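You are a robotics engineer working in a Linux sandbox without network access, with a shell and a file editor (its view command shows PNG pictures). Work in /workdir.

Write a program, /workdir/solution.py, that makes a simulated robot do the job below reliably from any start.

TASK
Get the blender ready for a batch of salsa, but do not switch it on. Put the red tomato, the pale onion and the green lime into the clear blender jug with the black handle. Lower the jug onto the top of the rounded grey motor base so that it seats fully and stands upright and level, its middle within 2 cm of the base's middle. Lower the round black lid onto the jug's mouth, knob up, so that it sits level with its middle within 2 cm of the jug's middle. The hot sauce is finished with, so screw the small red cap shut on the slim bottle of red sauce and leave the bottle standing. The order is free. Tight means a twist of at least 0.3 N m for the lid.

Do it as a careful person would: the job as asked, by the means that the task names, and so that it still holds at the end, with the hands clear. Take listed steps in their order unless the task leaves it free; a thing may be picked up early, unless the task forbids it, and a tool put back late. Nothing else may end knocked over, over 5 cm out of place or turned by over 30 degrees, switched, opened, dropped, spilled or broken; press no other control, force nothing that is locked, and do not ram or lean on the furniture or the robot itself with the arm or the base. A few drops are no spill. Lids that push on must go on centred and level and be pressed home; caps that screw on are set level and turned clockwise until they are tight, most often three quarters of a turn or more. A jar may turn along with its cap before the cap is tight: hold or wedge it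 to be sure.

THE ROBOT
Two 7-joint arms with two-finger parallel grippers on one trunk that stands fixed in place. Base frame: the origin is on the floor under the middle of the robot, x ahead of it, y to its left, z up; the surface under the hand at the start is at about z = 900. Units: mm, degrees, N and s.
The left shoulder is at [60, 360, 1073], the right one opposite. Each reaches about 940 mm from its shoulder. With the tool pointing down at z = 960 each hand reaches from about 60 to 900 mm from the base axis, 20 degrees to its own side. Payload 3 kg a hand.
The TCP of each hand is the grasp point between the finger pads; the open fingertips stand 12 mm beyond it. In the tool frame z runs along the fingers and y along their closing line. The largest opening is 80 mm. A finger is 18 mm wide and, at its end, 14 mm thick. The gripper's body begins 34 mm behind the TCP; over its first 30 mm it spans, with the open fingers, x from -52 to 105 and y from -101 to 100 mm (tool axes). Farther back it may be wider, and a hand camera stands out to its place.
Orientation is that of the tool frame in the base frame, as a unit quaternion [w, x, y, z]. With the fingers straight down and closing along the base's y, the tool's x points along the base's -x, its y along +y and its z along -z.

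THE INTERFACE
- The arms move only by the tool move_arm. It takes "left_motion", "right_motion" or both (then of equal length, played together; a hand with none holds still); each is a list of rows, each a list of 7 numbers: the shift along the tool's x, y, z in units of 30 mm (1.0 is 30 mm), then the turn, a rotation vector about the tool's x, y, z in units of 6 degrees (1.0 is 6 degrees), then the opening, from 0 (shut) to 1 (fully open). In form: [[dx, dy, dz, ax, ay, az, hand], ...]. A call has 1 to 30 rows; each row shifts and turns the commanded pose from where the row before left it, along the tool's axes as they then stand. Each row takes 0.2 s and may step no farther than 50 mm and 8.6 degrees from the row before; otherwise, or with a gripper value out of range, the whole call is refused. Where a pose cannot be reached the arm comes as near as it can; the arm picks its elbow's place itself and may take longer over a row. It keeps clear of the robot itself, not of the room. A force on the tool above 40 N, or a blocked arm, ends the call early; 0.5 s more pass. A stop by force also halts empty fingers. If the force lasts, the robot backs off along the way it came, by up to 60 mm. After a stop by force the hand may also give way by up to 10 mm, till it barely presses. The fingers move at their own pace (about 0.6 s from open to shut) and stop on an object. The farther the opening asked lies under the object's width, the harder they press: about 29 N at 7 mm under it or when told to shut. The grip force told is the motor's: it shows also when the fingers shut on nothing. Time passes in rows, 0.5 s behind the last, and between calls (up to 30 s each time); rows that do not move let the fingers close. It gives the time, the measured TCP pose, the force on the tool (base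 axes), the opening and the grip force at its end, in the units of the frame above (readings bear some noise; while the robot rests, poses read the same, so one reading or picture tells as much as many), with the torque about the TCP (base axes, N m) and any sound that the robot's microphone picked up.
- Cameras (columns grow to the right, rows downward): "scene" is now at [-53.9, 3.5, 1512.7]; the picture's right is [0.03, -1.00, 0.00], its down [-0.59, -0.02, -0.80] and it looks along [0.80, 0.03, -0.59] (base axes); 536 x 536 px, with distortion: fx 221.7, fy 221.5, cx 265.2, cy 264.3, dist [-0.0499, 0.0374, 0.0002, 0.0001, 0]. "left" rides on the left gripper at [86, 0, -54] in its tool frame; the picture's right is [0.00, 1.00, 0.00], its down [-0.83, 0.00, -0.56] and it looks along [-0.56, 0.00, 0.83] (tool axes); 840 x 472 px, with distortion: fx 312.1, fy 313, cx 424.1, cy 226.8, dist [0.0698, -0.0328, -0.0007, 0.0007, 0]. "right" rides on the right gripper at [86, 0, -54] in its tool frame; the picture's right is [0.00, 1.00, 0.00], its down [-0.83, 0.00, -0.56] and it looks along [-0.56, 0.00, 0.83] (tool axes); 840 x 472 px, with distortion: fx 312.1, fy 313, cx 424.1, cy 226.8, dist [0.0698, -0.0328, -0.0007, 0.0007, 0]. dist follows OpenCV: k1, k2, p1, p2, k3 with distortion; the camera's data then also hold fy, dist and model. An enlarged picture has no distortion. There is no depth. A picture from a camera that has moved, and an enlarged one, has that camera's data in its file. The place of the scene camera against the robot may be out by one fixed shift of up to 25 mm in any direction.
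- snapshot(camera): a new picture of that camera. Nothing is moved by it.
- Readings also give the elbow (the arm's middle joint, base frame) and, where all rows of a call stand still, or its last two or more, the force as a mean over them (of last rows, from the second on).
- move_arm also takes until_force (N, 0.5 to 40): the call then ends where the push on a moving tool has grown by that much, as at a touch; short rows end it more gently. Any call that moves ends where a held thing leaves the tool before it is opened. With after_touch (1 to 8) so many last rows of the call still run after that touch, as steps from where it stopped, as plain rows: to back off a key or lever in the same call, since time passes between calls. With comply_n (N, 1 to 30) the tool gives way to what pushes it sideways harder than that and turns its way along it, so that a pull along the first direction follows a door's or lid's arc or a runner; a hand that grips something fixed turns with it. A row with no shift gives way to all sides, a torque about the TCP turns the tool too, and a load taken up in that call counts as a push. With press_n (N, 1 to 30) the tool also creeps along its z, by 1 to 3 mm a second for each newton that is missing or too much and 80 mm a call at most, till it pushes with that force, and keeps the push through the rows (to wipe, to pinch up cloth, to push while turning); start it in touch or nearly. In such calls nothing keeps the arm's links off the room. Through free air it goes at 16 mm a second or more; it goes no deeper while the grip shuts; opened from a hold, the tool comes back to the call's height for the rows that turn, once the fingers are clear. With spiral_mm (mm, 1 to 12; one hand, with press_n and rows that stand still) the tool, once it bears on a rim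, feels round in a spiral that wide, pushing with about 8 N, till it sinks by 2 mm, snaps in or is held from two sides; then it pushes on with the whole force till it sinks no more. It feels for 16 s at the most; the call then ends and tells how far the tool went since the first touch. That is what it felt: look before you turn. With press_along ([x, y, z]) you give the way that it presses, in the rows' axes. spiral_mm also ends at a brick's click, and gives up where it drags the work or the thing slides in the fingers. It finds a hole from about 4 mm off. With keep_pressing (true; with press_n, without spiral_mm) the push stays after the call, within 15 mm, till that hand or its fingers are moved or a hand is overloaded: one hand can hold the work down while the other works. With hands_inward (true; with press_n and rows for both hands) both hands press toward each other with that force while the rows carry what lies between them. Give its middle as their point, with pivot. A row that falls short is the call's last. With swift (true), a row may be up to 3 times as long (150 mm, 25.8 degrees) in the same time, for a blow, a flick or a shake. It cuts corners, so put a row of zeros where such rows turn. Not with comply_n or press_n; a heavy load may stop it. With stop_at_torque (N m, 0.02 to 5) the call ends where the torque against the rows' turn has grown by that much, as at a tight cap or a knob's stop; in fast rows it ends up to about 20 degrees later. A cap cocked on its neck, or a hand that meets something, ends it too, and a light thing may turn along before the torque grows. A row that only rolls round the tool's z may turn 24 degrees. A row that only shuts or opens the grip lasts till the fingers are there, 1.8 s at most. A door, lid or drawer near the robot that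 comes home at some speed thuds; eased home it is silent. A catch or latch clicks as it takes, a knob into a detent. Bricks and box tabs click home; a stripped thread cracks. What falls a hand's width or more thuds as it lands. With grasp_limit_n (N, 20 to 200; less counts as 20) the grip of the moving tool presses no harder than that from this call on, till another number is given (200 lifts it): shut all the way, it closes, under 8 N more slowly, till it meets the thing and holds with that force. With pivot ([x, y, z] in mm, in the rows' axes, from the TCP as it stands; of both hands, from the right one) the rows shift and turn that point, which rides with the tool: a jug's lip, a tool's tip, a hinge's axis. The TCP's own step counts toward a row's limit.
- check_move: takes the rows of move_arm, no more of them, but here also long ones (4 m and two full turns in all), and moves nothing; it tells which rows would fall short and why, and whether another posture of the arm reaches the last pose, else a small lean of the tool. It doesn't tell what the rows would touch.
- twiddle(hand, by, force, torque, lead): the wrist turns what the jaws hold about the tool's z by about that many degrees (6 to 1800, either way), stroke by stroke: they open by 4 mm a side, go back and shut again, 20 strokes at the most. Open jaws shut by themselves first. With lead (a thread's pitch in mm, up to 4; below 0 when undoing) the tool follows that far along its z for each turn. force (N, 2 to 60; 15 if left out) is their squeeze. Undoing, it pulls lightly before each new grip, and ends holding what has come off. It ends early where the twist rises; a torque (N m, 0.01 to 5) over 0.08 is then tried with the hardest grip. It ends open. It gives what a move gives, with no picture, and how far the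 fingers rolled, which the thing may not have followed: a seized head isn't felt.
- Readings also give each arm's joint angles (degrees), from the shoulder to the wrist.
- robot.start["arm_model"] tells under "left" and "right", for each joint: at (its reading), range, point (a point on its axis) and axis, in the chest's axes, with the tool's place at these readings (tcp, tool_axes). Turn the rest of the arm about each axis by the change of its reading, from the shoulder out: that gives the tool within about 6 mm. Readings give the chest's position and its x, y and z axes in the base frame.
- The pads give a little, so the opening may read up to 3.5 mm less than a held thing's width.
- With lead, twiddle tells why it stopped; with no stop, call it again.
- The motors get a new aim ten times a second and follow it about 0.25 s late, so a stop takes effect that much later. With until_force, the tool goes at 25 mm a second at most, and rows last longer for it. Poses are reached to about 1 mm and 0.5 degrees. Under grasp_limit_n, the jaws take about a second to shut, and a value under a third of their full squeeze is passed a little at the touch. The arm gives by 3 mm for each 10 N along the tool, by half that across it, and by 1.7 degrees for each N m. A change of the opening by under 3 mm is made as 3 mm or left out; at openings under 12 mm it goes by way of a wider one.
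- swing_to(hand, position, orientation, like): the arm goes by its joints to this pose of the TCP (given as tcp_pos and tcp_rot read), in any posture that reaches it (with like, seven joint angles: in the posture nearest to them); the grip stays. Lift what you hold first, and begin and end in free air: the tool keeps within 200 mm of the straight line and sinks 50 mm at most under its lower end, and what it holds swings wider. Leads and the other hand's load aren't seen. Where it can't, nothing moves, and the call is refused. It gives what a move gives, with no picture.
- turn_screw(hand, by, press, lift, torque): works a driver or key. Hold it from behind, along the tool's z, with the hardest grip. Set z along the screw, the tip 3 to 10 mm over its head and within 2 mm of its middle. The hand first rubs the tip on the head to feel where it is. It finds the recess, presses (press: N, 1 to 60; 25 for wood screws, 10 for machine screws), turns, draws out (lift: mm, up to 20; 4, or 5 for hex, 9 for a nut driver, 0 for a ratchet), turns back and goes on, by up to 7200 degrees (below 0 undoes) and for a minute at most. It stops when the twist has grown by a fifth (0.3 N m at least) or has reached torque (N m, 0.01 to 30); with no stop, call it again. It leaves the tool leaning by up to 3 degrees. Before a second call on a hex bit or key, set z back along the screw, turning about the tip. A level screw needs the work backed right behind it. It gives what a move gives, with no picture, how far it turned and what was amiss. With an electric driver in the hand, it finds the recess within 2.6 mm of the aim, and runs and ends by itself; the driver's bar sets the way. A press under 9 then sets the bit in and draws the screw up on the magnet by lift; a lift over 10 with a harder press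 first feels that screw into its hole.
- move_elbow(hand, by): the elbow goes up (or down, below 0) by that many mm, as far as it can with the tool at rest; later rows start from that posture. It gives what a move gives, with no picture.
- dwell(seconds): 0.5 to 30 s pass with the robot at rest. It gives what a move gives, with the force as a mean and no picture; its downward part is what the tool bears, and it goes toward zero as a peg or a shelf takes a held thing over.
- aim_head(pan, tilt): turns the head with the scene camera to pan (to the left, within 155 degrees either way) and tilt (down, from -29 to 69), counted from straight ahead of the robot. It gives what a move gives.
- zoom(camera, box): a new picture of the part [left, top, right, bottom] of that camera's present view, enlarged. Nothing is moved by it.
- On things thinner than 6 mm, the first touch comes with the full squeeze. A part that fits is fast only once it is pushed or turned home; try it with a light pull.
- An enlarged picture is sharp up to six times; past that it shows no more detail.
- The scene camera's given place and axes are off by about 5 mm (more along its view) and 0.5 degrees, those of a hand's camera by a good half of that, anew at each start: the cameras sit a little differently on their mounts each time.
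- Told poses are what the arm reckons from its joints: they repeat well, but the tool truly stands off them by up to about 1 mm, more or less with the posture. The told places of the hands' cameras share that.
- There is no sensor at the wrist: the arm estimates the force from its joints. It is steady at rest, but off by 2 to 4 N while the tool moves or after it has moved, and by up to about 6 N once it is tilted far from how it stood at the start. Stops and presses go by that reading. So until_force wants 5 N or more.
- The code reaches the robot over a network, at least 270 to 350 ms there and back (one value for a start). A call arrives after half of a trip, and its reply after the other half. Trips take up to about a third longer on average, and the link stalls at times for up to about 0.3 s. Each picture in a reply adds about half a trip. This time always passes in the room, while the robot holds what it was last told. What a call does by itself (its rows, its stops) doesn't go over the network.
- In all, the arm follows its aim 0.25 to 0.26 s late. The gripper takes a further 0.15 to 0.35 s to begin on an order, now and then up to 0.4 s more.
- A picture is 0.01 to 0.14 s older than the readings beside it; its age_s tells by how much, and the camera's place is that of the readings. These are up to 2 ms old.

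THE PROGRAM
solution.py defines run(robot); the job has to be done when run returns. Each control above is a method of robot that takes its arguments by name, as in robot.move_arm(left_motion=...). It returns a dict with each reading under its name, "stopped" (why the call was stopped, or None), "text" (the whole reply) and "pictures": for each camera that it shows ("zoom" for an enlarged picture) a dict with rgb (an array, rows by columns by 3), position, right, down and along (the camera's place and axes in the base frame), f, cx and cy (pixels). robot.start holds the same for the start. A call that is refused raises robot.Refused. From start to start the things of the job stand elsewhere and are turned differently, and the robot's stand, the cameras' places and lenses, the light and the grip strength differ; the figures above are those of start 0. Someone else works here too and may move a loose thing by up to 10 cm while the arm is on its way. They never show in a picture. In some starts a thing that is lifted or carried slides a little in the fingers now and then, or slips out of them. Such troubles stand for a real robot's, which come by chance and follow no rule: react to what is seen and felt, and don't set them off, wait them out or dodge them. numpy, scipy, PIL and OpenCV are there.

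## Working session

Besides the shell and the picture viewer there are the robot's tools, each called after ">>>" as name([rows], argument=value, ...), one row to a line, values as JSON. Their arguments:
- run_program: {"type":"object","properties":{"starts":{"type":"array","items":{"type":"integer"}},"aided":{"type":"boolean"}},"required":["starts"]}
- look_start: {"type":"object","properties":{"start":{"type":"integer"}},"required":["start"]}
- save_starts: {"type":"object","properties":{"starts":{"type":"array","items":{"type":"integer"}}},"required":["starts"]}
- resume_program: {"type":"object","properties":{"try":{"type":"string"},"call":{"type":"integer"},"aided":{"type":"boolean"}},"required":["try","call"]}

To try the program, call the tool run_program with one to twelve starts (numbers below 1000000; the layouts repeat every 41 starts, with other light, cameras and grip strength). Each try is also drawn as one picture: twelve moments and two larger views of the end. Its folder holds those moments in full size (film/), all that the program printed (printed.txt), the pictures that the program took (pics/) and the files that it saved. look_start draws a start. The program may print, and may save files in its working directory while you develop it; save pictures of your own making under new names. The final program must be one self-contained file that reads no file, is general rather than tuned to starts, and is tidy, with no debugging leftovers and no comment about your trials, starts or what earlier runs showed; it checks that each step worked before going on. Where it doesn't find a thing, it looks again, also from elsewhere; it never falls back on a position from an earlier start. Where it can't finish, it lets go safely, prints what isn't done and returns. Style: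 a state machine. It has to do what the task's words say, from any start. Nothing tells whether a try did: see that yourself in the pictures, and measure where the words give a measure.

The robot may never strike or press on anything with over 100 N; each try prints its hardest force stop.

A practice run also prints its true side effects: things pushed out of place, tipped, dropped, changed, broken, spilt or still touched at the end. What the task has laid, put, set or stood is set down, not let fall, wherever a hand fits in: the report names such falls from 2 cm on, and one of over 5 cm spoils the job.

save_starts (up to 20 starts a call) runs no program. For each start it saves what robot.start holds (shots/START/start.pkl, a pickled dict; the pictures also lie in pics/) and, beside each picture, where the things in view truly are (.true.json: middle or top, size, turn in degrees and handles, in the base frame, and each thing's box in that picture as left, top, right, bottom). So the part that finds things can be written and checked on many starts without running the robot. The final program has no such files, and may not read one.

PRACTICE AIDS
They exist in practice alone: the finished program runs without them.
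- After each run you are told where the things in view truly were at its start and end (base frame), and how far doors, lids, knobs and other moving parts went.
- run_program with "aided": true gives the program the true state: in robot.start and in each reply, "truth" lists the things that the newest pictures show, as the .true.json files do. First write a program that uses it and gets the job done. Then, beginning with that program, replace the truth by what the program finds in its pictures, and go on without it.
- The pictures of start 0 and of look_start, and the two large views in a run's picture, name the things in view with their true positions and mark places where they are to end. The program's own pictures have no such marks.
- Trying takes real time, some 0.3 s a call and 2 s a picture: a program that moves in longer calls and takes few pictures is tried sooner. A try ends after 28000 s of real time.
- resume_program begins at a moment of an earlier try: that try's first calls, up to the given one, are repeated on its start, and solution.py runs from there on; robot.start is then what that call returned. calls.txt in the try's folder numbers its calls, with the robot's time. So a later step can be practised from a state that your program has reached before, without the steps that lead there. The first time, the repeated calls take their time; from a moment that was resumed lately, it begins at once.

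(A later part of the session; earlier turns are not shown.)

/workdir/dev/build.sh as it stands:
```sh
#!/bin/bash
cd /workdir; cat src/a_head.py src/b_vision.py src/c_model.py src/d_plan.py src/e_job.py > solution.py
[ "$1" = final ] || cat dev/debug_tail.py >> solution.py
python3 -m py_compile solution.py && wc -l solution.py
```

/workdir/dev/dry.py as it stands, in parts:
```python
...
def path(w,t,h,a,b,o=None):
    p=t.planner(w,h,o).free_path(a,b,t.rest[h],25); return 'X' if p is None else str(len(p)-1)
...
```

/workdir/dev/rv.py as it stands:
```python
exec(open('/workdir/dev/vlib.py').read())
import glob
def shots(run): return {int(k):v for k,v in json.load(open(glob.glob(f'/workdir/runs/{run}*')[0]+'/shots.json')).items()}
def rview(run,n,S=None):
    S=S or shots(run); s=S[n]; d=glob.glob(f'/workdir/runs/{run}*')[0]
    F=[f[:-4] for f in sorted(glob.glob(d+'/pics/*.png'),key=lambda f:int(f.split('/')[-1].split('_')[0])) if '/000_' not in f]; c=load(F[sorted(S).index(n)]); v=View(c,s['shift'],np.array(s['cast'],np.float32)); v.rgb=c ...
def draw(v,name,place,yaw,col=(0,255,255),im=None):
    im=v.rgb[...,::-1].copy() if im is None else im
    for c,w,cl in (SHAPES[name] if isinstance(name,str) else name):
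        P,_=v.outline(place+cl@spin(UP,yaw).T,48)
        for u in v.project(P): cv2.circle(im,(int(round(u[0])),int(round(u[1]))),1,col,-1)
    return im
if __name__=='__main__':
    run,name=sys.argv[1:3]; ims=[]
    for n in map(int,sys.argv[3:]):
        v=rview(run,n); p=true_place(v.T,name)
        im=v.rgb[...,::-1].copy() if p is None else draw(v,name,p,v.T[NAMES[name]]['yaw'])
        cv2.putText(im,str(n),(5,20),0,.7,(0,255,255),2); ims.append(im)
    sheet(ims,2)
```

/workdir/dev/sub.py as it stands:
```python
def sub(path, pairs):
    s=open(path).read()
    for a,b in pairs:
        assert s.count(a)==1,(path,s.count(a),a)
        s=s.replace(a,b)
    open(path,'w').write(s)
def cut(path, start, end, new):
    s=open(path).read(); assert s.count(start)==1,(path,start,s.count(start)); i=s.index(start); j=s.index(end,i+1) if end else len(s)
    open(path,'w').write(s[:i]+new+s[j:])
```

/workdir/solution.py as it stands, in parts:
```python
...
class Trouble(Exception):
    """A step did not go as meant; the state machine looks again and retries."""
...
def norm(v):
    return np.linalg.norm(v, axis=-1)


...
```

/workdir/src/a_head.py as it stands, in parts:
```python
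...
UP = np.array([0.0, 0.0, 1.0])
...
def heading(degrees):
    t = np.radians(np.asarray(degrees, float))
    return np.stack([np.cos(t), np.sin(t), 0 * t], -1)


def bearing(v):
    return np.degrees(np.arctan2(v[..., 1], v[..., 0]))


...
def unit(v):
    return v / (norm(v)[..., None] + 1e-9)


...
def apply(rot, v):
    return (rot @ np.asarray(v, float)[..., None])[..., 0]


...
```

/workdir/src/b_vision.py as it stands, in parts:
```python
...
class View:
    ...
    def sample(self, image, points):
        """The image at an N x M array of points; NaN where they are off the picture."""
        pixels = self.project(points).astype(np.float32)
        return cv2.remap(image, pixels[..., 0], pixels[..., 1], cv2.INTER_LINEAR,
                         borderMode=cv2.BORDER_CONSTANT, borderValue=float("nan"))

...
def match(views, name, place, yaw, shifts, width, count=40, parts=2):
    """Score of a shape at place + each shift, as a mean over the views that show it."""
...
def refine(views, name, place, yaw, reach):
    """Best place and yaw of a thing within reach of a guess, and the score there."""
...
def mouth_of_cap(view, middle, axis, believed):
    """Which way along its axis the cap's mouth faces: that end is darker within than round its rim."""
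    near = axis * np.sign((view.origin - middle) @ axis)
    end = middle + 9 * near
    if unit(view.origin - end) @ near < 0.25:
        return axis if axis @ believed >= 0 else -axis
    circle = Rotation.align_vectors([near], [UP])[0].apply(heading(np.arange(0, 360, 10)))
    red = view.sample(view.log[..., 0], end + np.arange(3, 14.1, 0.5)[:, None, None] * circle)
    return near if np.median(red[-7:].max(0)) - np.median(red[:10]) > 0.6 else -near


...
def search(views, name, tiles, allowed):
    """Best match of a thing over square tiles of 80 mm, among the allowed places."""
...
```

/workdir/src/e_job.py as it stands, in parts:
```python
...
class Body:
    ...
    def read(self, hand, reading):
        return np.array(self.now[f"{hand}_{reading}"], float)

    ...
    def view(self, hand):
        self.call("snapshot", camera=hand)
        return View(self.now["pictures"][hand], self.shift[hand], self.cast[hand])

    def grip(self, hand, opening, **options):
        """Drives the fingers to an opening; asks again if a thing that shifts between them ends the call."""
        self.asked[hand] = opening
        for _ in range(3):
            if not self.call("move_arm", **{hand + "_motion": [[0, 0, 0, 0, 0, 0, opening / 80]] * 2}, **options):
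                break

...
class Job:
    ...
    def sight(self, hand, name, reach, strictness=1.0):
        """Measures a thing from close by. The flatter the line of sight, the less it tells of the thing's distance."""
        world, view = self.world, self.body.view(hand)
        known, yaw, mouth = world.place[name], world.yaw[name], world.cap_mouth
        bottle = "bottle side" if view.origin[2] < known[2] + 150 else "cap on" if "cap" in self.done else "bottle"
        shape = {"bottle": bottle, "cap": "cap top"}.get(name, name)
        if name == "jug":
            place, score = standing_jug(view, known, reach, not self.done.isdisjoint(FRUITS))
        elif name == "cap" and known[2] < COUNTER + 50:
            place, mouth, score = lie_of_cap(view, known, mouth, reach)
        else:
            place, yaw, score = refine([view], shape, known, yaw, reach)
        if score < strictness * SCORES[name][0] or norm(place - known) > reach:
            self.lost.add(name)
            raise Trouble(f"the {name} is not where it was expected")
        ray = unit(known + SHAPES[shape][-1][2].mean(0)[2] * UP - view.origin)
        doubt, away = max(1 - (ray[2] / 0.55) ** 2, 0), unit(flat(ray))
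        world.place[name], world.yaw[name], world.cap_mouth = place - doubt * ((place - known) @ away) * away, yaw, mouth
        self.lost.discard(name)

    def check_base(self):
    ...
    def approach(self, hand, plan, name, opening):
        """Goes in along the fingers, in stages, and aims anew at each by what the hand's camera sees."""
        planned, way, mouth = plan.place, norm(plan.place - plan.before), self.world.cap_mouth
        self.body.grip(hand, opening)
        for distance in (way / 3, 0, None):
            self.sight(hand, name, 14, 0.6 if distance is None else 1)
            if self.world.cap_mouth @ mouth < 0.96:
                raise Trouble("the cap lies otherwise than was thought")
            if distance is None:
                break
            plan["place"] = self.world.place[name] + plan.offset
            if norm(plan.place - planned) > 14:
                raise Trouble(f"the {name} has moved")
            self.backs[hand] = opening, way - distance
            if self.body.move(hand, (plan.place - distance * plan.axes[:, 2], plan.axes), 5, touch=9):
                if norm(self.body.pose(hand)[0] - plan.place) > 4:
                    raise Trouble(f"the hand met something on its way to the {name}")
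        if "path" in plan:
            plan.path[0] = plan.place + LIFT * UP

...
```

```bash
cd /workdir; cat > dev/mouth.py <<'E'
exec(open('/workdir/dev/rv.py').read().split("\nif __name__")[0])
import re,os
def feats(view,middle,axis):
    near = axis * np.sign((view.origin - middle) @ axis)
    end = middle + 9 * near
    op=unit(view.origin - end) @ near
    circle = Rotation.align_vectors([near], [UP])[0].apply(heading(np.arange(0, 360, 10)))
    glow=np.log(np.maximum(np.exp(view.log[...,0])-np.exp(view.log[...,1]),0)+5)
    red = view.sample(glow, end + np.arange(3, 15.1, 0.5)[:, None, None] * circle)
    return op,near,red
for run in sys.argv[1:]:
  for d in sorted(glob.glob(f'/workdir/runs/{run}*')):
    r=d.split('/')[-1]
    if not os.path.exists(d+'/shots.json'): continue
    S=shots(r); done=set(); txt=open(d+'/log.txt').read()
    for l in txt.split('\n'):
        m=re.match(r'\s*(\d+)\s+\S+\s+SEE cap top \S+ at \[(.*?)\]',l)
        if m and float(m[2].split()[2])<950 and m[1] not in done:
            done.add(m[1])
            n=int(m[1]); p=np.array(m[2].split(),float); v=rview(r,n,S); t=v.T.get('lid',{}).get('tilt')
            if t is None: continue
            if 45<t<135:
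                k=re.search(r'\n\s*%d\s+\S+\s+SEE lie \[(.*?)\] -> \[(.*?)\]'%n,txt)
                y0=bearing(np.array(k[2].split(),float)) if k else 0
                g,y,b=refine([v],'cap lying',p,y0,10); g,y,b=refine([v],'cap lying',g,y,4)
                op,near,red=feats(v,g+13.5*UP,heading(y0 if k else y))
            else:
                op,near,red=feats(v,p+9*UP,-UP)
            rim=red[-9:].max(0); 
            print(r,n,'tilt',t,'open %.2f'%op,np.round(near,1),'h %.2f'%(np.median(rim) - np.median(red[:10])),'min %.2f'%np.median(rim-red[:14].min(0)),'q %.2f'%np.percentile(rim-red[:14].min(0),25),flush=True)
E
python3 dev/mouth.py 046 043; python3 dev/mouth.py 038 039 > /tmp/m.txt; awk '{print $(NF-4)}' /tmp/m.txt | sort -n | tail -12 | xargs;  awk '{print $(NF-2)}' /tmp/m.txt | sort -n | tail -12 | xargs; awk '{print $NF}' /tmp/m.txt | sort -n | tail -12 | xargs; wc -l /tmp/m.txt; sort -k14 -n /tmp/m.txt | awk '$(NF-4)>0.2'
```

```text
046_start20 7 tilt 180 open 0.55 [0. 0. 1.] h 0.58 min 0.64 q 0.56
046_start20 33 tilt 180 open 0.56 [0. 0. 1.] h 0.48 min 0.51 q 0.39
046_start20 35 tilt 180 open 0.33 [0. 0. 1.] h 0.39 min 0.46 q 0.23
046_start20 37 tilt 180 open 0.14 [0. 0. 1.] h 0.43 min 0.50 q 0.38
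046_start20 46 tilt 90 open 0.18 [-0.9  0.4  0. ] h 0.01 min 0.10 q -0.18
046_start20 56 tilt 90 open 0.81 [ 0.9 -0.4 -0. ] h 0.14 min 0.24 q 0.02
046_start20 65 tilt 90 open 0.46 [-0.9  0.4  0. ] h 0.04 min 0.03 q -0.08
046_start20 67 tilt 90 open 0.67 [-0.9  0.4  0. ] h 0.24 min 0.24 q 0.12
046_start20 69 tilt 90 open 0.81 [-0.9  0.4  0. ] h 0.38 min 0.35 q 0.24
046_start20 78 tilt 180 open 0.99 [0. 0. 1.] h 0.71 min 0.88 q 0.75
046_start20 89 tilt 180 open 0.94 [0. 0. 1.] h 1.07 min 1.37 q 0.99
046_start20 91 tilt 180 open 1.00 [0. 0. 1.] h 0.88 min 1.26 q 0.85
046_start20 93 tilt 180 open 0.99 [0. 0. 1.] h 0.67 min 0.96 q 0.60
046_start20 100 tilt 90 open 0.85 [ 1.  -0.2 -0. ] h 0.68 min 1.08 q 0.70
046_start20 110 tilt 90 open 0.45 [-1.   0.2  0. ] h 0.04 min 0.08 q 0.01
046_start20 112 tilt 90 open 0.66 [-1.   0.2  0. ] h -0.00 min 0.04 q -0.00
046_start20 114 tilt 90 open 0.81 [-1.   0.2  0. ] h 0.01 min 0.07 q 0.03
046_start20 122 tilt 0 open 0.99 [0. 0. 1.] h -0.01 min 0.03 q -0.03
046_start20 132 tilt 0 open 0.85 [0. 0. 1.] h -0.05 min -0.02 q -0.10
046_start20 134 tilt 0 open 0.68 [0. 0. 1.] h -0.06 min -0.02 q -0.08
046_start20 136 tilt 0 open 0.50 [0. 0. 1.] h -0.04 min 0.04 q 0.00
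043_start20 7 tilt 180 open 0.55 [0. 0. 1.] h 0.60 min 0.66 q 0.58
043_start20 46 tilt 180 open 0.55 [0. 0. 1.] h 0.45 min 0.46 q 0.39
043_start20 48 tilt 180 open 0.33 [0. 0. 1.] h 0.33 min 0.40 q 0.26
043_start20 50 tilt 180 open 0.14 [0. 0. 1.] h 0.23 min 0.34 q 0.20
043_start20 59 tilt 90 open 0.18 [-1.   0.1  0. ] h -0.09 min 0.03 q -0.14
043_start20 71 tilt 90 open 0.79 [-1.   0.2  0. ] h 0.30 min 0.37 q 0.16
043_start20 81 tilt 90 open -0.01 [-1.   0.1  0. ] h -0.03 min 0.04 q -0.01
043_start20 90 tilt 90 open 0.80 [-1.   0.2  0. ] h 0.23 min 0.30 q 0.15
043_start20 98 tilt 90 open 0.09 [-1.   0.1  0. ] h -0.10 min -0.02 q -0.10
043_start20 106 tilt 90 open 0.80 [-1.   0.2  0. ] h 0.31 min 0.41 q 0.21
043_start20 117 tilt 90 open 0.16 [-1.   0.2  0. ] h -0.09 min -0.00 q -0.19
0.11 0.12 0.13 0.29 0.30 0.37 0.55 0.62 0.67 0.74 0.75 1.00
0.14 0.16 0.17 0.32 0.41 0.48 0.66 0.76 0.78 0.81 0.84 1.22
0.04 0.05 0.11 0.17 0.21 0.42 0.53 0.57 0.60 0.62 0.62 0.91
78 /tmp/m.txt
039_start20 198 tilt 180 open 0.74 [0. 0. 1.] h 1.00 min 1.22 q 0.91
039_start20 200 tilt 180 open 0.52 [0. 0. 1.] h 0.67 min 0.76 q 0.57
039_start20 202 tilt 180 open 0.31 [0. 0. 1.] h 0.37 min 0.48 q 0.42
039_start20 337 tilt 180 open 0.56 [0. 0. 1.] h 0.75 min 0.84 q 0.62
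039_start20 339 tilt 180 open 0.32 [0. 0. 1.] h 0.62 min 0.81 q 0.60
039_start20 341 tilt 180 open 0.10 [0. 0. 1.] h 0.29 min 0.32 q 0.17
039_start20 476 tilt 180 open 0.56 [0. 0. 1.] h 0.74 min 0.78 q 0.62
039_start20 478 tilt 180 open 0.33 [0. 0. 1.] h 0.55 min 0.66 q 0.53
039_start20 480 tilt 180 open 0.12 [0. 0. 1.] h 0.30 min 0.41 q 0.21
```

```bash
cd /workdir; cat > /tmp/e.py <<'E'
import sys; sys.path.insert(0,'dev')
from sub import *
sub('src/b_vision.py',[
('that end is darker within than round its rim."""','that end is a darker red within than round its rim."""'),
('@ near < 0.25:','@ near < 0.5:'),
('''    red = view.sample(view.log[..., 0], end + np.arange(3, 14.1, 0.5)[:, None, None] * circle)
    return near if np.median(red[-7:].max(0)) - np.median(red[:10]) > 0.6 else -near
''','''    red = np.log(np.maximum(np.exp(view.log[..., 0]) - np.exp(view.log[..., 1]), 0) + 5)
    rings = view.sample(red, end + np.arange(3, 15.1, 0.5)[:, None, None] * circle)
    hollow = np.median(rings[-9:].max(0)) - np.median(rings[:10])
    return near if hollow > 0.21 - 0.09 * (near @ believed) else -near
''')])
sub('src/e_job.py',[
('''        world.place[name], world.yaw[name], world.cap_mouth = place - doubt * ((place - known) @ away) * away, yaw, mouth
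        self.lost.discard(name)
''','''        world.place[name], world.yaw[name] = place - doubt * ((place - known) @ away) * away, yaw
        self.lost.discard(name)
        agreement, world.cap_mouth = mouth @ world.cap_mouth, mouth
        if agreement < 0.96:
            raise Trouble("the cap lies otherwise than was thought")
'''),
('''        planned, way, mouth = plan.place, norm(plan.place - plan.before), self.world.cap_mouth
        self.body.grip(hand, opening)
        for distance in (way / 3, 0, None):
            self.sight(hand, name, 14, 0.6 if distance is None else 1)
            if self.world.cap_mouth @ mouth < 0.96:
                raise Trouble("the cap lies otherwise than was thought")
            if distance is None:
                break
''','''        planned, way = plan.place, norm(plan.place - plan.before)
        self.body.grip(hand, opening)
        for distance in (way / 3, 0):
            self.sight(hand, name, 14)
'''),
('''its way to the {name}")
        if "path" in plan:''','''its way to the {name}")
        self.sight(hand, name, 14, 0.6)
        if "path" in plan:''')])
E
python3 /tmp/e.py; dev/build.sh; python3 -c "import ast;ast.parse(open('solution.py').read())"; tail -3 solution.py | cut -c1-100
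```

```text
1709 solution.py
        return r
    setattr(Job,name,g)
for _s in 'orient survey choose reach grasp carry lower seat release screw recover give_up report'.s
```

>>> run_program(starts=[29,30,31,32,33,34,35,36,37,38,39,40], aided=true)

```text
start 29: the program ran to its end; ended at 1011 s after 546 calls; force stops 0; side effects: none; picture: runs/047_start29/film.png
truly, at the start (base frame, mm): tomato middle [476.0, -223.0, 925.0], turned -8.0 degrees; blender jug middle [694.0, 176.0, 1003.0], turned -90.0 degrees; onion middle [416.0, 32.0, 939.0], turned 113.0 degrees; lime middle [448.0, -111.0, 923.0], turned -27.0 degrees; blender middle [620.0, -90.0, 975.0], turned -90.0 degrees; blender lid middle [434.0, 218.0, 919.0], turned -74.0 degrees; hot sauce bottle middle [617.0, -275.0, 991.0], turned 12.0 degrees; blender drive middle [620.0, -90.0, 1046.0], turned to -0.0 degrees (shut 0.0, open 180.0); blender speed dial middle [527.0, -90.0, 985.0], turned to 0.0 degrees (shut 0.0, open 120.0); microwave time dial middle [433.0, 362.0, 1057.0], turned to 0.0 degrees (shut 0.0, open 330.0)
truly, at the end (base frame, mm): tomato middle [613.0, -123.0, 1160.0], turned 142.0 degrees; blender jug middle [597.0, -102.0, 1153.0], turned -159.0 degrees; onion middle [602.0, -81.0, 1119.0], turned -104.0 degrees; lime middle [657.0, -102.0, 1134.0], turned 108.0 degrees; blender middle [620.0, -90.0, 975.0], turned -90.0 degrees; blender lid middle [620.0, -94.0, 1262.0], turned -78.0 degrees; hot sauce bottle middle [617.0, -276.0, 991.0], turned 12.0 degrees; microwave time dial middle [433.0, 362.0, 1057.0], turned to 0.0 degrees (shut 0.0, open 330.0); lid middle [617.0, -276.0, 1080.0], turned -91.0 degrees
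truly, parts that move: blender drive turns from 0 (shut) to 180 (open) degrees: -0 at the start, -0 to -0 on the way, 0 at the end; blender speed dial turns from 0 (shut) to 120 (open) degrees: 0 at the start, 0 to 0 on the way, 0 at the end; microwave time dial turns from 0 (shut) to 330 (open) degrees: 0 at the start, 0 to 0 on the way, 0 at the end; microwave start button slides from 0 (shut) to 2 (open) mm: -0 at the start, -0 to -0 on the way, -0 at the end; microwave stop button slides from 0 (shut) to 2 (open) mm: -0 at the start, -0 to -0 on the way, -0 at the end; microwave door turns from 0 (shut) to 100 (open) degrees: 0 at the start, 0 to 0 on the way, 0 at the end; right steel cupboard sliding door slides from 0 (shut) to 440 (open) mm: 0 at the start, 0 to 0 on the way, 0 at the end; microwave turntable turns from 0 (shut) to 90 (open) degrees: 0 at the start, 0 to 0 on the way, 0 at the end
release: the cap is not where it was expected
seat: the bottle is not where it was expected
reach: the cap is not where it was expected
seat: the bottle is not where it was expected
seat: the bottle is not where it was expected
seat: the bottle is not where it was expected
seat: the bottle is not where it was expected
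seat: the bottle is not where it was expected
seat: the bottle is not where it was expected
seat: the bottle is not where it was expected
Not done: the cap is not on the bottle; the cap is not screwed tight.

start 30: the program ran to its end; ended at 433 s after 201 calls; force stops 0; side effects: none; picture: runs/047_start30/film.png
truly, at the start (base frame, mm): tomato middle [495.0, -180.0, 925.0], turned 76.0 degrees; blender jug middle [655.0, 200.0, 1003.0], turned -90.0 degrees; onion middle [459.0, 81.0, 939.0], turned -174.0 degrees; lime middle [402.0, -113.0, 923.0], turned -94.0 degrees; blender middle [704.0, -27.0, 975.0], turned -138.0 degrees; blender lid middle [460.0, 230.0, 919.0], turned -90.0 degrees; hot sauce bottle middle [772.0, -219.0, 991.0], turned 8.0 degrees; microwave time dial middle [433.0, 412.0, 1057.0], turned to 0.0 degrees (shut 0.0, open 330.0); blender drive middle [704.0, -27.0, 1046.0], turned to -0.0 degrees (shut 0.0, open 180.0)
truly, at the end (base frame, mm): tomato middle [676.0, -13.0, 1165.0], turned -90.0 degrees; blender jug middle [677.0, -34.0, 1153.0], turned -164.0 degrees; onion middle [697.0, -47.0, 1119.0], turned 66.0 degrees; lime middle [713.0, 9.0, 1132.0], turned 179.0 degrees; blender middle [704.0, -27.0, 975.0], turned -138.0 degrees; blender lid middle [701.0, -27.0, 1262.0], turned -114.0 degrees; hot sauce bottle middle [773.0, -220.0, 991.0], turned 10.0 degrees; microwave time dial middle [433.0, 412.0, 1057.0], turned to 0.0 degrees (shut 0.0, open 330.0)
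truly, parts that move: microwave time dial turns from 0 (shut) to 330 (open) degrees: 0 at the start, 0 to 0 on the way, 0 at the end; blender drive turns from 0 (shut) to 180 (open) degrees: -0 at the start, -0 to -0 on the way, 0 at the end; blender speed dial turns from 0 (shut) to 120 (open) degrees: 0 at the start, 0 to 0 on the way, 0 at the end; microwave start button slides from 0 (shut) to 2 (open) mm: -0 at the start, -0 to -0 on the way, -0 at the end; microwave stop button slides from 0 (shut) to 2 (open) mm: -0 at the start, -0 to -0 on the way, -0 at the end; microwave door turns from 0 (shut) to 100 (open) degrees: 0 at the start, 0 to 0 on the way, 0 at the end; right steel cupboard sliding door slides from 0 (shut) to 440 (open) mm: 0 at the start, 0 to 0 on the way, 0 at the end
The blender is ready and the sauce is shut.

start 31: the program ran to its end; ended at 458 s after 205 calls; force stops 0; side effects: none; picture: runs/047_start31/film.png
truly, at the start (base frame, mm): tomato middle [541.0, -239.0, 925.0], turned -180.0 degrees; blender jug middle [825.0, 81.0, 1003.0], turned -90.0 degrees; onion middle [436.0, 54.0, 939.0], turned 7.0 degrees; lime middle [593.0, 42.0, 923.0], turned -174.0 degrees; blender middle [620.0, -90.0, 975.0], turned -90.0 degrees; blender lid middle [441.0, 214.0, 919.0], turned -110.0 degrees; hot sauce bottle middle [398.0, -133.0, 991.0], turned 105.0 degrees; blender drive middle [620.0, -90.0, 1046.0], turned to -0.0 degrees (shut 0.0, open 180.0); blender speed dial middle [527.0, -90.0, 985.0], turned to 0.0 degrees (shut 0.0, open 120.0); microwave time dial middle [433.0, 362.0, 1057.0], turned to 0.0 degrees (shut 0.0, open 330.0)
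truly, at the end (base frame, mm): tomato middle [617.0, -119.0, 1163.0], turned -11.0 degrees; blender jug middle [620.0, -113.0, 1153.0], turned -84.0 degrees; onion middle [636.0, -86.0, 1120.0], turned -137.0 degrees; lime middle [581.0, -93.0, 1130.0], turned 75.0 degrees; blender middle [620.0, -90.0, 975.0], turned -90.0 degrees; blender lid middle [618.0, -88.0, 1262.0], turned -114.0 degrees; hot sauce bottle middle [394.0, -121.0, 991.0], turned 89.0 degrees; microwave time dial middle [433.0, 362.0, 1057.0], turned to 0.0 degrees (shut 0.0, open 330.0); lid middle [394.0, -121.0, 1078.0], turned -28.0 degrees
truly, parts that move: blender drive turns from 0 (shut) to 180 (open) degrees: -0 at the start, -0 to -0 on the way, 0 at the end; blender speed dial turns from 0 (shut) to 120 (open) degrees: 0 at the start, 0 to 0 on the way, 0 at the end; microwave time dial turns from 0 (shut) to 330 (open) degrees: 0 at the start, 0 to 0 on the way, 0 at the end; microwave start button slides from 0 (shut) to 2 (open) mm: -0 at the start, -0 to -0 on the way, -0 at the end; microwave stop button slides from 0 (shut) to 2 (open) mm: -0 at the start, -0 to -0 on the way, -0 at the end; right steel cupboard sliding door slides from 0 (shut) to 440 (open) mm: 0 at the start, 0 to 0 on the way, 0 at the end; microwave door turns from 0 (shut) to 100 (open) degrees: 0 at the start, 0 to 0 on the way, 0 at the end; microwave turntable turns from 0 (shut) to 90 (open) degrees: 0 at the start, 0 to 0 on the way, 0 at the end
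The blender is ready and the sauce is shut.

start 32: the program ran to its end; ended at 472 s after 232 calls; force stops 0; side effects: none; picture: runs/047_start32/film.png
truly, at the start (base frame, mm): tomato middle [490.0, 231.0, 925.0], turned 158.0 degrees; blender jug middle [550.0, 638.0, 1003.0], turned -45.0 degrees; onion middle [360.0, 373.0, 939.0], turned -85.0 degrees; lime middle [506.0, 424.0, 923.0], turned -32.0 degrees; blender middle [766.0, 504.0, 975.0], turned 125.0 degrees; blender lid middle [363.0, 581.0, 919.0], turned -141.0 degrees; hot sauce bottle middle [403.0, 267.0, 991.0], turned 77.0 degrees; right wall cupboard door middle [510.0, 617.0, 1799.0], turned to 0.0 degrees (shut 0.0, open 108.0)
truly, at the end (base frame, mm): tomato middle [754.0, 479.0, 1164.0], turned -33.0 degrees; blender jug middle [740.0, 506.0, 1153.0], turned 176.0 degrees; onion middle [786.0, 496.0, 1119.0], turned 93.0 degrees; lime middle [731.0, 521.0, 1138.0], turned -88.0 degrees; blender middle [766.0, 504.0, 975.0], turned 125.0 degrees; blender lid middle [766.0, 505.0, 1262.0], turned 164.0 degrees; hot sauce bottle middle [403.0, 267.0, 991.0], turned 77.0 degrees; lid middle [403.0, 267.0, 1078.0], turned 48.0 degrees
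truly, parts that move: right wall cupboard door turns from 0 (shut) to 108 (open) degrees: 0 at the start, 0 to 0 on the way, 0 at the end; microwave start button slides from 0 (shut) to 2 (open) mm: -0 at the start, -0 to -0 on the way, -0 at the end; blender drive turns from 0 (shut) to 180 (open) degrees: -0 at the start, -0 to -0 on the way, -0 at the end; blender speed dial turns from 0 (shut) to 120 (open) degrees: 0 at the start, 0 to 0 on the way, 0 at the end; microwave time dial turns from 0 (shut) to 330 (open) degrees: 0 at the start, 0 to 0 on the way, 0 at the end; microwave stop button slides from 0 (shut) to 2 (open) mm: -0 at the start, -0 to -0 on the way, -0 at the end; right steel cupboard sliding door slides from 0 (shut) to 440 (open) mm: 0 at the start, 0 to 0 on the way, 0 at the end
carry: the lid is not in the hand
The blender is ready and the sauce is shut.

start 33: the program ran to its end; ended at 406 s after 192 calls; force stops 0; side effects: none; picture: runs/047_start33/film.png
truly, at the start (base frame, mm): tomato middle [417.0, -304.0, 925.0], turned -89.0 degrees; blender jug middle [747.0, 144.0, 1003.0], turned -90.0 degrees; onion middle [467.0, -8.0, 939.0], turned -8.0 degrees; lime middle [653.0, -163.0, 923.0], turned -8.0 degrees; blender middle [794.0, -139.0, 975.0], turned 95.0 degrees; blender lid middle [455.0, 147.0, 919.0], turned -12.0 degrees; hot sauce bottle middle [566.0, -272.0, 991.0], turned 147.0 degrees; microwave time dial middle [433.0, 311.0, 1057.0], turned to 0.0 degrees (shut 0.0, open 330.0)
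truly, at the end (base frame, mm): tomato middle [764.0, -134.0, 1161.0], turned 104.0 degrees; blender jug middle [769.0, -144.0, 1153.0], turned -169.0 degrees; onion middle [802.0, -159.0, 1119.0], turned 130.0 degrees; lime middle [798.0, -104.0, 1140.0], turned 154.0 degrees; blender middle [794.0, -139.0, 975.0], turned 95.0 degrees; blender lid middle [794.0, -139.0, 1262.0], turned -30.0 degrees; hot sauce bottle middle [566.0, -273.0, 991.0], turned 148.0 degrees; microwave time dial middle [433.0, 311.0, 1057.0], turned to 0.0 degrees (shut 0.0, open 330.0); lid middle [566.0, -273.0, 1078.0], turned 8.0 degrees; microwave door middle [458.0, 556.0, 1051.0], turned to 0.0 degrees (shut 0.0, open 100.0)
truly, parts that move: microwave time dial turns from 0 (shut) to 330 (open) degrees: 0 at the start, 0 to 0 on the way, 0 at the end; microwave door turns from 0 (shut) to 100 (open) degrees: 0 at the start, 0 to 0 on the way, 0 at the end; blender drive turns from 0 (shut) to 180 (open) degrees: -0 at the start, -0 to -0 on the way, 0 at the end; microwave start button slides from 0 (shut) to 2 (open) mm: -0 at the start, -0 to -0 on the way, -0 at the end; blender speed dial turns from 0 (shut) to 120 (open) degrees: 0 at the start, 0 to 0 on the way, 0 at the end; microwave stop button slides from 0 (shut) to 2 (open) mm: -0 at the start, -0 to -0 on the way, -0 at the end; right steel cupboard sliding door slides from 0 (shut) to 440 (open) mm: 0 at the start, 0 to 0 on the way, 0 at the end; microwave turntable turns from 0 (shut) to 90 (open) degrees: 0 at the start, 0 to 0 on the way, 0 at the end
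The blender is ready and the sauce is shut.

start 34: the program ran to its end; ended at 1357 s after 817 calls; force stops 0; side effects: none; picture: runs/047_start34/film.png
truly, at the start (base frame, mm): tomato middle [453.0, -170.0, 925.0], turned -24.0 degrees; blender jug middle [764.0, 219.0, 1003.0], turned -90.0 degrees; onion middle [603.0, -1.0, 939.0], turned 29.0 degrees; lime middle [450.0, 69.0, 923.0], turned 159.0 degrees; blender middle [807.0, -46.0, 975.0], turned 11.0 degrees; blender lid middle [517.0, 274.0, 919.0], turned -134.0 degrees; hot sauce bottle middle [647.0, -202.0, 991.0], turned 23.0 degrees
truly, at the end (base frame, mm): tomato middle [834.0, -51.0, 1163.0], turned 99.0 degrees; blender jug middle [783.0, -55.0, 1153.0], turned -162.0 degrees; onion middle [816.0, -29.0, 1119.0], turned 115.0 degrees; lime middle [792.0, -83.0, 1138.0], turned 21.0 degrees; blender middle [807.0, -46.0, 975.0], turned 11.0 degrees; blender lid middle [809.0, -49.0, 1262.0], turned -149.0 degrees; hot sauce bottle middle [650.0, -203.0, 991.0], turned 23.0 degrees; microwave time dial middle [483.0, 412.0, 1057.0], turned to 0.0 degrees (shut 0.0, open 330.0)
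truly, parts that move: microwave time dial turns from 0 (shut) to 330 (open) degrees: 0 at the start, 0 to 0 on the way, 0 at the end; microwave start button slides from 0 (shut) to 2 (open) mm: -0 at the start, -0 to -0 on the way, -0 at the end; microwave stop button slides from 0 (shut) to 2 (open) mm: -0 at the start, -0 to -0 on the way, -0 at the end; blender drive turns from 0 (shut) to 180 (open) degrees: -0 at the start, -0 to -0 on the way, 0 at the end; blender speed dial turns from 0 (shut) to 120 (open) degrees: 0 at the start, 0 to 0 on the way, 0 at the end; microwave door turns from 0 (shut) to 100 (open) degrees: 0 at the start, 0 to 0 on the way, 0 at the end; microwave turntable turns from 0 (shut) to 90 (open) degrees: 0 at the start, 0 to 0 on the way, 0 at the end; right steel cupboard sliding door slides from 0 (shut) to 440 (open) mm: 0 at the start, 0 to 0 on the way, 0 at the end
reach: the jug is not where it was expected
seat: the cap did not find its seat
seat: the bottle is not where it was expected
seat: the cap did not find its seat
seat: the cap did not find its seat
seat: the bottle is not where it was expected
seat: the cap did not find its seat
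The blender is ready and the sauce is shut.

start 35: the program ran to its end; ended at 2319 s after 1465 calls; force stops 0; side effects: none; picture: runs/047_start35/film.png
truly, at the start (base frame, mm): tomato middle [509.0, -191.0, 925.0], turned -2.0 degrees; blender jug middle [724.0, 95.0, 1003.0], turned -90.0 degrees; onion middle [506.0, 50.0, 939.0], turned 96.0 degrees; lime middle [523.0, -110.0, 923.0], turned -21.0 degrees; blender middle [826.0, -129.0, 975.0], turned -5.0 degrees; blender lid middle [499.0, 208.0, 919.0], turned 179.0 degrees; hot sauce bottle middle [672.0, -241.0, 991.0], turned 148.0 degrees
truly, at the end (base frame, mm): tomato middle [813.0, -106.0, 1158.0], turned 157.0 degrees; blender jug middle [832.0, -155.0, 1153.0], turned -81.0 degrees; onion middle [849.0, -115.0, 1120.0], turned -111.0 degrees; lime middle [807.0, -160.0, 1133.0], turned 139.0 degrees; blender middle [826.0, -129.0, 975.0], turned -5.0 degrees; blender lid middle [829.0, -132.0, 1262.0], turned 143.0 degrees; hot sauce bottle middle [673.0, -240.0, 991.0], turned 148.0 degrees; microwave time dial middle [483.0, 361.0, 1057.0], turned to 0.0 degrees (shut 0.0, open 330.0)
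truly, parts that move: microwave time dial turns from 0 (shut) to 330 (open) degrees: 0 at the start, 0 to 0 on the way, 0 at the end; blender drive turns from 0 (shut) to 180 (open) degrees: -0 at the start, -0 to -0 on the way, 0 at the end; blender speed dial turns from 0 (shut) to 120 (open) degrees: 0 at the start, 0 to 0 on the way, 0 at the end; microwave start button slides from 0 (shut) to 2 (open) mm: -0 at the start, -0 to -0 on the way, -0 at the end; microwave stop button slides from 0 (shut) to 2 (open) mm: -0 at the start, -0 to -0 on the way, -0 at the end; microwave turntable turns from 0 (shut) to 90 (open) degrees: 0 at the start, 0 to 0 on the way, 0 at the end; microwave door turns from 0 (shut) to 100 (open) degrees: 0 at the start, 0 to 0 on the way, 0 at the end; right steel cupboard sliding door slides from 0 (shut) to 440 (open) mm: 0 at the start, 0 to 0 on the way, 0 at the end
seat: the cap did not find its seat
seat: the cap did not find its seat
seat: the cap did not find its seat
seat: the cap did not find its seat
seat: the cap did not find its seat
seat: the cap did not find its seat
seat: the cap did not find its seat
seat: the cap did not find its seat
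seat: the bottle is not where it was expected
seat: the cap did not find its seat
carry: the jug is not in the hand
carry: the lid is not in the hand
Not done: the cap is not on the bottle; the cap is not screwed tight.

start 36: the program ran to its end; ended at 563 s after 276 calls; force stops 0; side effects: none; picture: runs/047_start36/film.png
truly, at the start (base frame, mm): tomato middle [549.0, -228.0, 925.0], turned 103.0 degrees; blender jug middle [889.0, 50.0, 1003.0], turned -90.0 degrees; onion middle [499.0, 134.0, 939.0], turned -28.0 degrees; lime middle [535.0, -89.0, 923.0], turned -124.0 degrees; blender middle [710.0, -50.0, 975.0], turned -8.0 degrees; blender lid middle [673.0, 220.0, 919.0], turned -93.0 degrees; hot sauce bottle middle [667.0, -220.0, 991.0], turned -117.0 degrees; microwave time dial middle [483.0, 361.0, 1057.0], turned to 0.0 degrees (shut 0.0, open 330.0); microwave start button middle [492.0, 339.0, 949.0], slid to -0.0 (shut 0.0, open 2.0); microwave stop button middle [492.0, 383.0, 949.0], slid to -0.0 (shut 0.0, open 2.0); blender drive middle [710.0, -50.0, 1046.0], turned to -0.0 degrees (shut 0.0, open 180.0); blender speed dial middle [696.0, -142.0, 985.0], turned to 0.0 degrees (shut 0.0, open 120.0); microwave door middle [508.0, 606.0, 1051.0], turned to 0.0 degrees (shut 0.0, open 100.0)
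truly, at the end (base frame, mm): tomato middle [711.0, -81.0, 1160.0], turned -46.0 degrees; blender jug middle [732.0, -60.0, 1153.0], turned -20.0 degrees; onion middle [688.0, -54.0, 1119.0], turned -131.0 degrees; lime middle [743.0, -44.0, 1134.0], turned -24.0 degrees; blender middle [710.0, -50.0, 975.0], turned -8.0 degrees; blender lid middle [708.0, -51.0, 1262.0], turned -113.0 degrees; hot sauce bottle middle [667.0, -219.0, 991.0], turned -76.0 degrees; microwave time dial middle [483.0, 361.0, 1057.0], turned to 0.0 degrees (shut 0.0, open 330.0)
truly, parts that move: microwave time dial turns from 0 (shut) to 330 (open) degrees: 0 at the start, 0 to 0 on the way, 0 at the end; microwave start button slides from 0 (shut) to 2 (open) mm: -0 at the start, -0 to -0 on the way, -0 at the end; microwave stop button slides from 0 (shut) to 2 (open) mm: -0 at the start, -0 to -0 on the way, -0 at the end; blender drive turns from 0 (shut) to 180 (open) degrees: -0 at the start, -0 to -0 on the way, 0 at the end; blender speed dial turns from 0 (shut) to 120 (open) degrees: 0 at the start, 0 to 0 on the way, 0 at the end; microwave door turns from 0 (shut) to 100 (open) degrees: 0 at the start, 0 to 0 on the way, 0 at the end; right steel cupboard sliding door slides from 0 (shut) to 440 (open) mm: 0 at the start, 0 to 0 on the way, 0 at the end; microwave turntable turns from 0 (shut) to 90 (open) degrees: 0 at the start, 0 to 0 on the way, 0 at the end
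lower: nothing bears the jug
The blender is ready and the sauce is shut.

start 37: the program ran to its end; ended at 441 s after 207 calls; force stops 0; side effects: none; picture: runs/047_start37/film.png
truly, at the start (base frame, mm): tomato middle [527.0, -260.0, 925.0], turned 103.0 degrees; blender jug middle [835.0, 105.0, 1003.0], turned -90.0 degrees; onion middle [459.0, 20.0, 939.0], turned -127.0 degrees; lime middle [570.0, 52.0, 923.0], turned 71.0 degrees; blender middle [801.0, -115.0, 975.0], turned -12.0 degrees; blender lid middle [554.0, 228.0, 919.0], turned -17.0 degrees; hot sauce bottle middle [544.0, -77.0, 991.0], turned 105.0 degrees; microwave time dial middle [483.0, 361.0, 1057.0], turned to 0.0 degrees (shut 0.0, open 330.0)
truly, at the end (base frame, mm): tomato middle [816.0, -96.0, 1160.0], turned -111.0 degrees; blender jug middle [774.0, -130.0, 1153.0], turned -142.0 degrees; onion middle [811.0, -126.0, 1119.0], turned -12.0 degrees; lime middle [764.0, -93.0, 1134.0], turned -108.0 degrees; blender middle [801.0, -115.0, 975.0], turned -12.0 degrees; blender lid middle [796.0, -116.0, 1262.0], turned -64.0 degrees; hot sauce bottle middle [545.0, -77.0, 991.0], turned 106.0 degrees; microwave time dial middle [483.0, 361.0, 1057.0], turned to 0.0 degrees (shut 0.0, open 330.0)
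truly, parts that move: microwave time dial turns from 0 (shut) to 330 (open) degrees: 0 at the start, 0 to 0 on the way, 0 at the end; blender drive turns from 0 (shut) to 180 (open) degrees: -0 at the start, -0 to -0 on the way, 0 at the end; blender speed dial turns from 0 (shut) to 120 (open) degrees: 0 at the start, 0 to 0 on the way, 0 at the end; microwave start button slides from 0 (shut) to 2 (open) mm: -0 at the start, -0 to -0 on the way, -0 at the end; microwave stop button slides from 0 (shut) to 2 (open) mm: -0 at the start, -0 to -0 on the way, -0 at the end; right steel cupboard sliding door slides from 0 (shut) to 440 (open) mm: 0 at the start, 0 to 0 on the way, 0 at the end; microwave door turns from 0 (shut) to 100 (open) degrees: 0 at the start, 0 to 0 on the way, 0 at the end; microwave turntable turns from 0 (shut) to 90 (open) degrees: 0 at the start, 0 to 0 on the way, 0 at the end
The blender is ready and the sauce is shut.

start 38: the program ran to its end; ended at 1143 s after 562 calls; force stops 0; side effects: none; picture: runs/047_start38/film.png
truly, at the start (base frame, mm): tomato middle [402.0, -255.0, 925.0], turned 140.0 degrees; blender jug middle [753.0, 148.0, 1003.0], turned -90.0 degrees; onion middle [421.0, 1.0, 939.0], turned -25.0 degrees; lime middle [486.0, -141.0, 923.0], turned 177.0 degrees; blender middle [656.0, -93.0, 975.0], turned -7.0 degrees; blender lid middle [520.0, 178.0, 919.0], turned -160.0 degrees; hot sauce bottle middle [789.0, -208.0, 991.0], turned -177.0 degrees; microwave time dial middle [433.0, 362.0, 1057.0], turned to 0.0 degrees (shut 0.0, open 330.0); blender drive middle [656.0, -93.0, 1046.0], turned to -0.0 degrees (shut 0.0, open 180.0); blender speed dial middle [644.0,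 -185.0, 985.0], turned to 0.0 degrees (shut 0.0, open 120.0); microwave start button middle [442.0, 340.0, 949.0], slid to -0.0 (shut 0.0, open 2.0)
truly, at the end (base frame, mm): tomato middle [801.0, 132.0, 1011.0], turned 18.0 degrees; blender jug middle [785.0, 135.0, 1003.0], turned -86.0 degrees; onion middle [764.0, 146.0, 968.0], turned -178.0 degrees; lime middle [808.0, 183.0, 988.0], turned 57.0 degrees; blender middle [656.0, -93.0, 975.0], turned -7.0 degrees; blender lid middle [782.0, 160.0, 1112.0], turned 179.0 degrees; hot sauce bottle middle [789.0, -219.0, 991.0], turned -151.0 degrees; microwave time dial middle [433.0, 362.0, 1057.0], turned to 0.0 degrees (shut 0.0, open 330.0)
truly, parts that move: microwave time dial turns from 0 (shut) to 330 (open) degrees: 0 at the start, 0 to 0 on the way, 0 at the end; blender drive turns from 0 (shut) to 180 (open) degrees: -0 at the start, -0 to -0 on the way, 0 at the end; blender speed dial turns from 0 (shut) to 120 (open) degrees: 0 at the start, 0 to 0 on the way, 0 at the end; microwave start button slides from 0 (shut) to 2 (open) mm: -0 at the start, -0 to -0 on the way, -0 at the end; microwave stop button slides from 0 (shut) to 2 (open) mm: -0 at the start, -0 to -0 on the way, -0 at the end; microwave door turns from 0 (shut) to 100 (open) degrees: 0 at the start, 0 to 0 on the way, 0 at the end; microwave turntable turns from 0 (shut) to 90 (open) degrees: 0 at the start, 0 to 0 on the way, 0 at the end; right steel cupboard sliding door slides from 0 (shut) to 440 (open) mm: 0 at the start, 0 to 0 on the way, 0 at the end
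carry: the motor base has moved
lower: nothing bears the jug
lower: nothing bears the jug
lower: nothing bears the jug
lower: nothing bears the jug
lower: nothing bears the jug
lower: nothing bears the jug
lower: nothing bears the jug
lower: nothing bears the jug
lower: nothing bears the jug
Not done: the jug is not on the motor base.

start 39: the program ran to its end; ended at 430 s after 193 calls; force stops 0; side effects: none; picture: runs/047_start39/film.png
truly, at the start (base frame, mm): tomato middle [473.0, -316.0, 925.0], turned 36.0 degrees; blender jug middle [685.0, 98.0, 1003.0], turned -90.0 degrees; onion middle [463.0, -17.0, 939.0], turned -74.0 degrees; lime middle [571.0, 4.0, 923.0], turned -11.0 degrees; blender middle [834.0, -145.0, 975.0], turned -11.0 degrees; blender lid middle [502.0, 173.0, 919.0], turned -172.0 degrees; hot sauce bottle middle [588.0, -266.0, 991.0], turned -61.0 degrees; microwave time dial middle [483.0, 312.0, 1057.0], turned to 0.0 degrees (shut 0.0, open 330.0); microwave start button middle [492.0, 290.0, 949.0], slid to -0.0 (shut 0.0, open 2.0); microwave stop button middle [492.0, 334.0, 949.0], slid to -0.0 (shut 0.0, open 2.0)
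truly, at the end (base frame, mm): tomato middle [861.0, -135.0, 1162.0], turned 156.0 degrees; blender jug middle [827.0, -168.0, 1153.0], turned -111.0 degrees; onion middle [846.0, -161.0, 1119.0], turned 100.0 degrees; lime middle [814.0, -113.0, 1134.0], turned -125.0 degrees; blender middle [834.0, -145.0, 975.0], turned -11.0 degrees; blender lid middle [837.0, -145.0, 1262.0], turned 168.0 degrees; hot sauce bottle middle [588.0, -268.0, 991.0], turned -57.0 degrees; microwave time dial middle [483.0, 312.0, 1057.0], turned to 0.0 degrees (shut 0.0, open 330.0); lid middle [588.0, -268.0, 1078.0], turned 16.0 degrees
truly, parts that move: microwave time dial turns from 0 (shut) to 330 (open) degrees: 0 at the start, 0 to 0 on the way, 0 at the end; microwave start button slides from 0 (shut) to 2 (open) mm: -0 at the start, -0 to -0 on the way, -0 at the end; microwave stop button slides from 0 (shut) to 2 (open) mm: -0 at the start, -0 to -0 on the way, -0 at the end; blender drive turns from 0 (shut) to 180 (open) degrees: -0 at the start, -0 to -0 on the way, -0 at the end; blender speed dial turns from 0 (shut) to 120 (open) degrees: 0 at the start, 0 to 0 on the way, 0 at the end; microwave door turns from 0 (shut) to 100 (open) degrees: 0 at the start, 0 to 0 on the way, 0 at the end; microwave turntable turns from 0 (shut) to 90 (open) degrees: 0 at the start, 0 to 0 on the way, 0 at the end; right steel cupboard sliding door slides from 0 (shut) to 440 (open) mm: 0 at the start, 0 to 0 on the way, 0 at the end
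The blender is ready and the sauce is shut.

start 40: the program ran to its end; ended at 441 s after 206 calls; force stops 0; side effects: none; picture: runs/047_start40/film.png
truly, at the start (base frame, mm): tomato middle [481.0, -210.0, 925.0], turned 44.0 degrees; blender jug middle [660.0, 241.0, 1003.0], turned -90.0 degrees; onion middle [490.0, 80.0, 939.0], turned -90.0 degrees; lime middle [488.0, -71.0, 923.0], turned 13.0 degrees; blender middle [638.0, -37.0, 975.0], turned -80.0 degrees; blender lid middle [496.0, 204.0, 919.0], turned -180.0 degrees; hot sauce bottle middle [624.0, -222.0, 991.0], turned -33.0 degrees; blender drive middle [638.0, -37.0, 1046.0], turned to -0.0 degrees (shut 0.0, open 180.0); microwave time dial middle [483.0, 412.0, 1057.0], turned to 0.0 degrees (shut 0.0, open 330.0); blender speed dial middle [547.0, -53.0, 985.0], turned to 0.0 degrees (shut 0.0, open 120.0)
truly, at the end (base frame, mm): tomato middle [643.0, -38.0, 1175.0], turned -122.0 degrees; blender jug middle [614.0, -44.0, 1153.0], turned -171.0 degrees; onion middle [643.0, -18.0, 1119.0], turned 12.0 degrees; lime middle [631.0, -76.0, 1137.0], turned 151.0 degrees; blender middle [638.0, -37.0, 975.0], turned -80.0 degrees; blender lid middle [638.0, -40.0, 1262.0], turned 160.0 degrees; hot sauce bottle middle [625.0, -219.0, 991.0], turned -41.0 degrees; microwave time dial middle [483.0, 412.0, 1057.0], turned to 0.0 degrees (shut 0.0, open 330.0)
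truly, parts that move: blender drive turns from 0 (shut) to 180 (open) degrees: -0 at the start, -0 to -0 on the way, 0 at the end; microwave time dial turns from 0 (shut) to 330 (open) degrees: 0 at the start, 0 to 0 on the way, 0 at the end; blender speed dial turns from 0 (shut) to 120 (open) degrees: 0 at the start, 0 to 0 on the way, 0 at the end; microwave start button slides from 0 (shut) to 2 (open) mm: -0 at the start, -0 to -0 on the way, -0 at the end; microwave stop button slides from 0 (shut) to 2 (open) mm: -0 at the start, -0 to -0 on the way, -0 at the end; microwave door turns from 0 (shut) to 100 (open) degrees: 0 at the start, 0 to 0 on the way, 0 at the end; microwave turntable turns from 0 (shut) to 90 (open) degrees: 0 at the start, 0 to 0 on the way, 0 at the end; right steel cupboard sliding door slides from 0 (shut) to 440 (open) mm: 0 at the start, 0 to 0 on the way, 0 at the end
The blender is ready and the sauce is shut.
```

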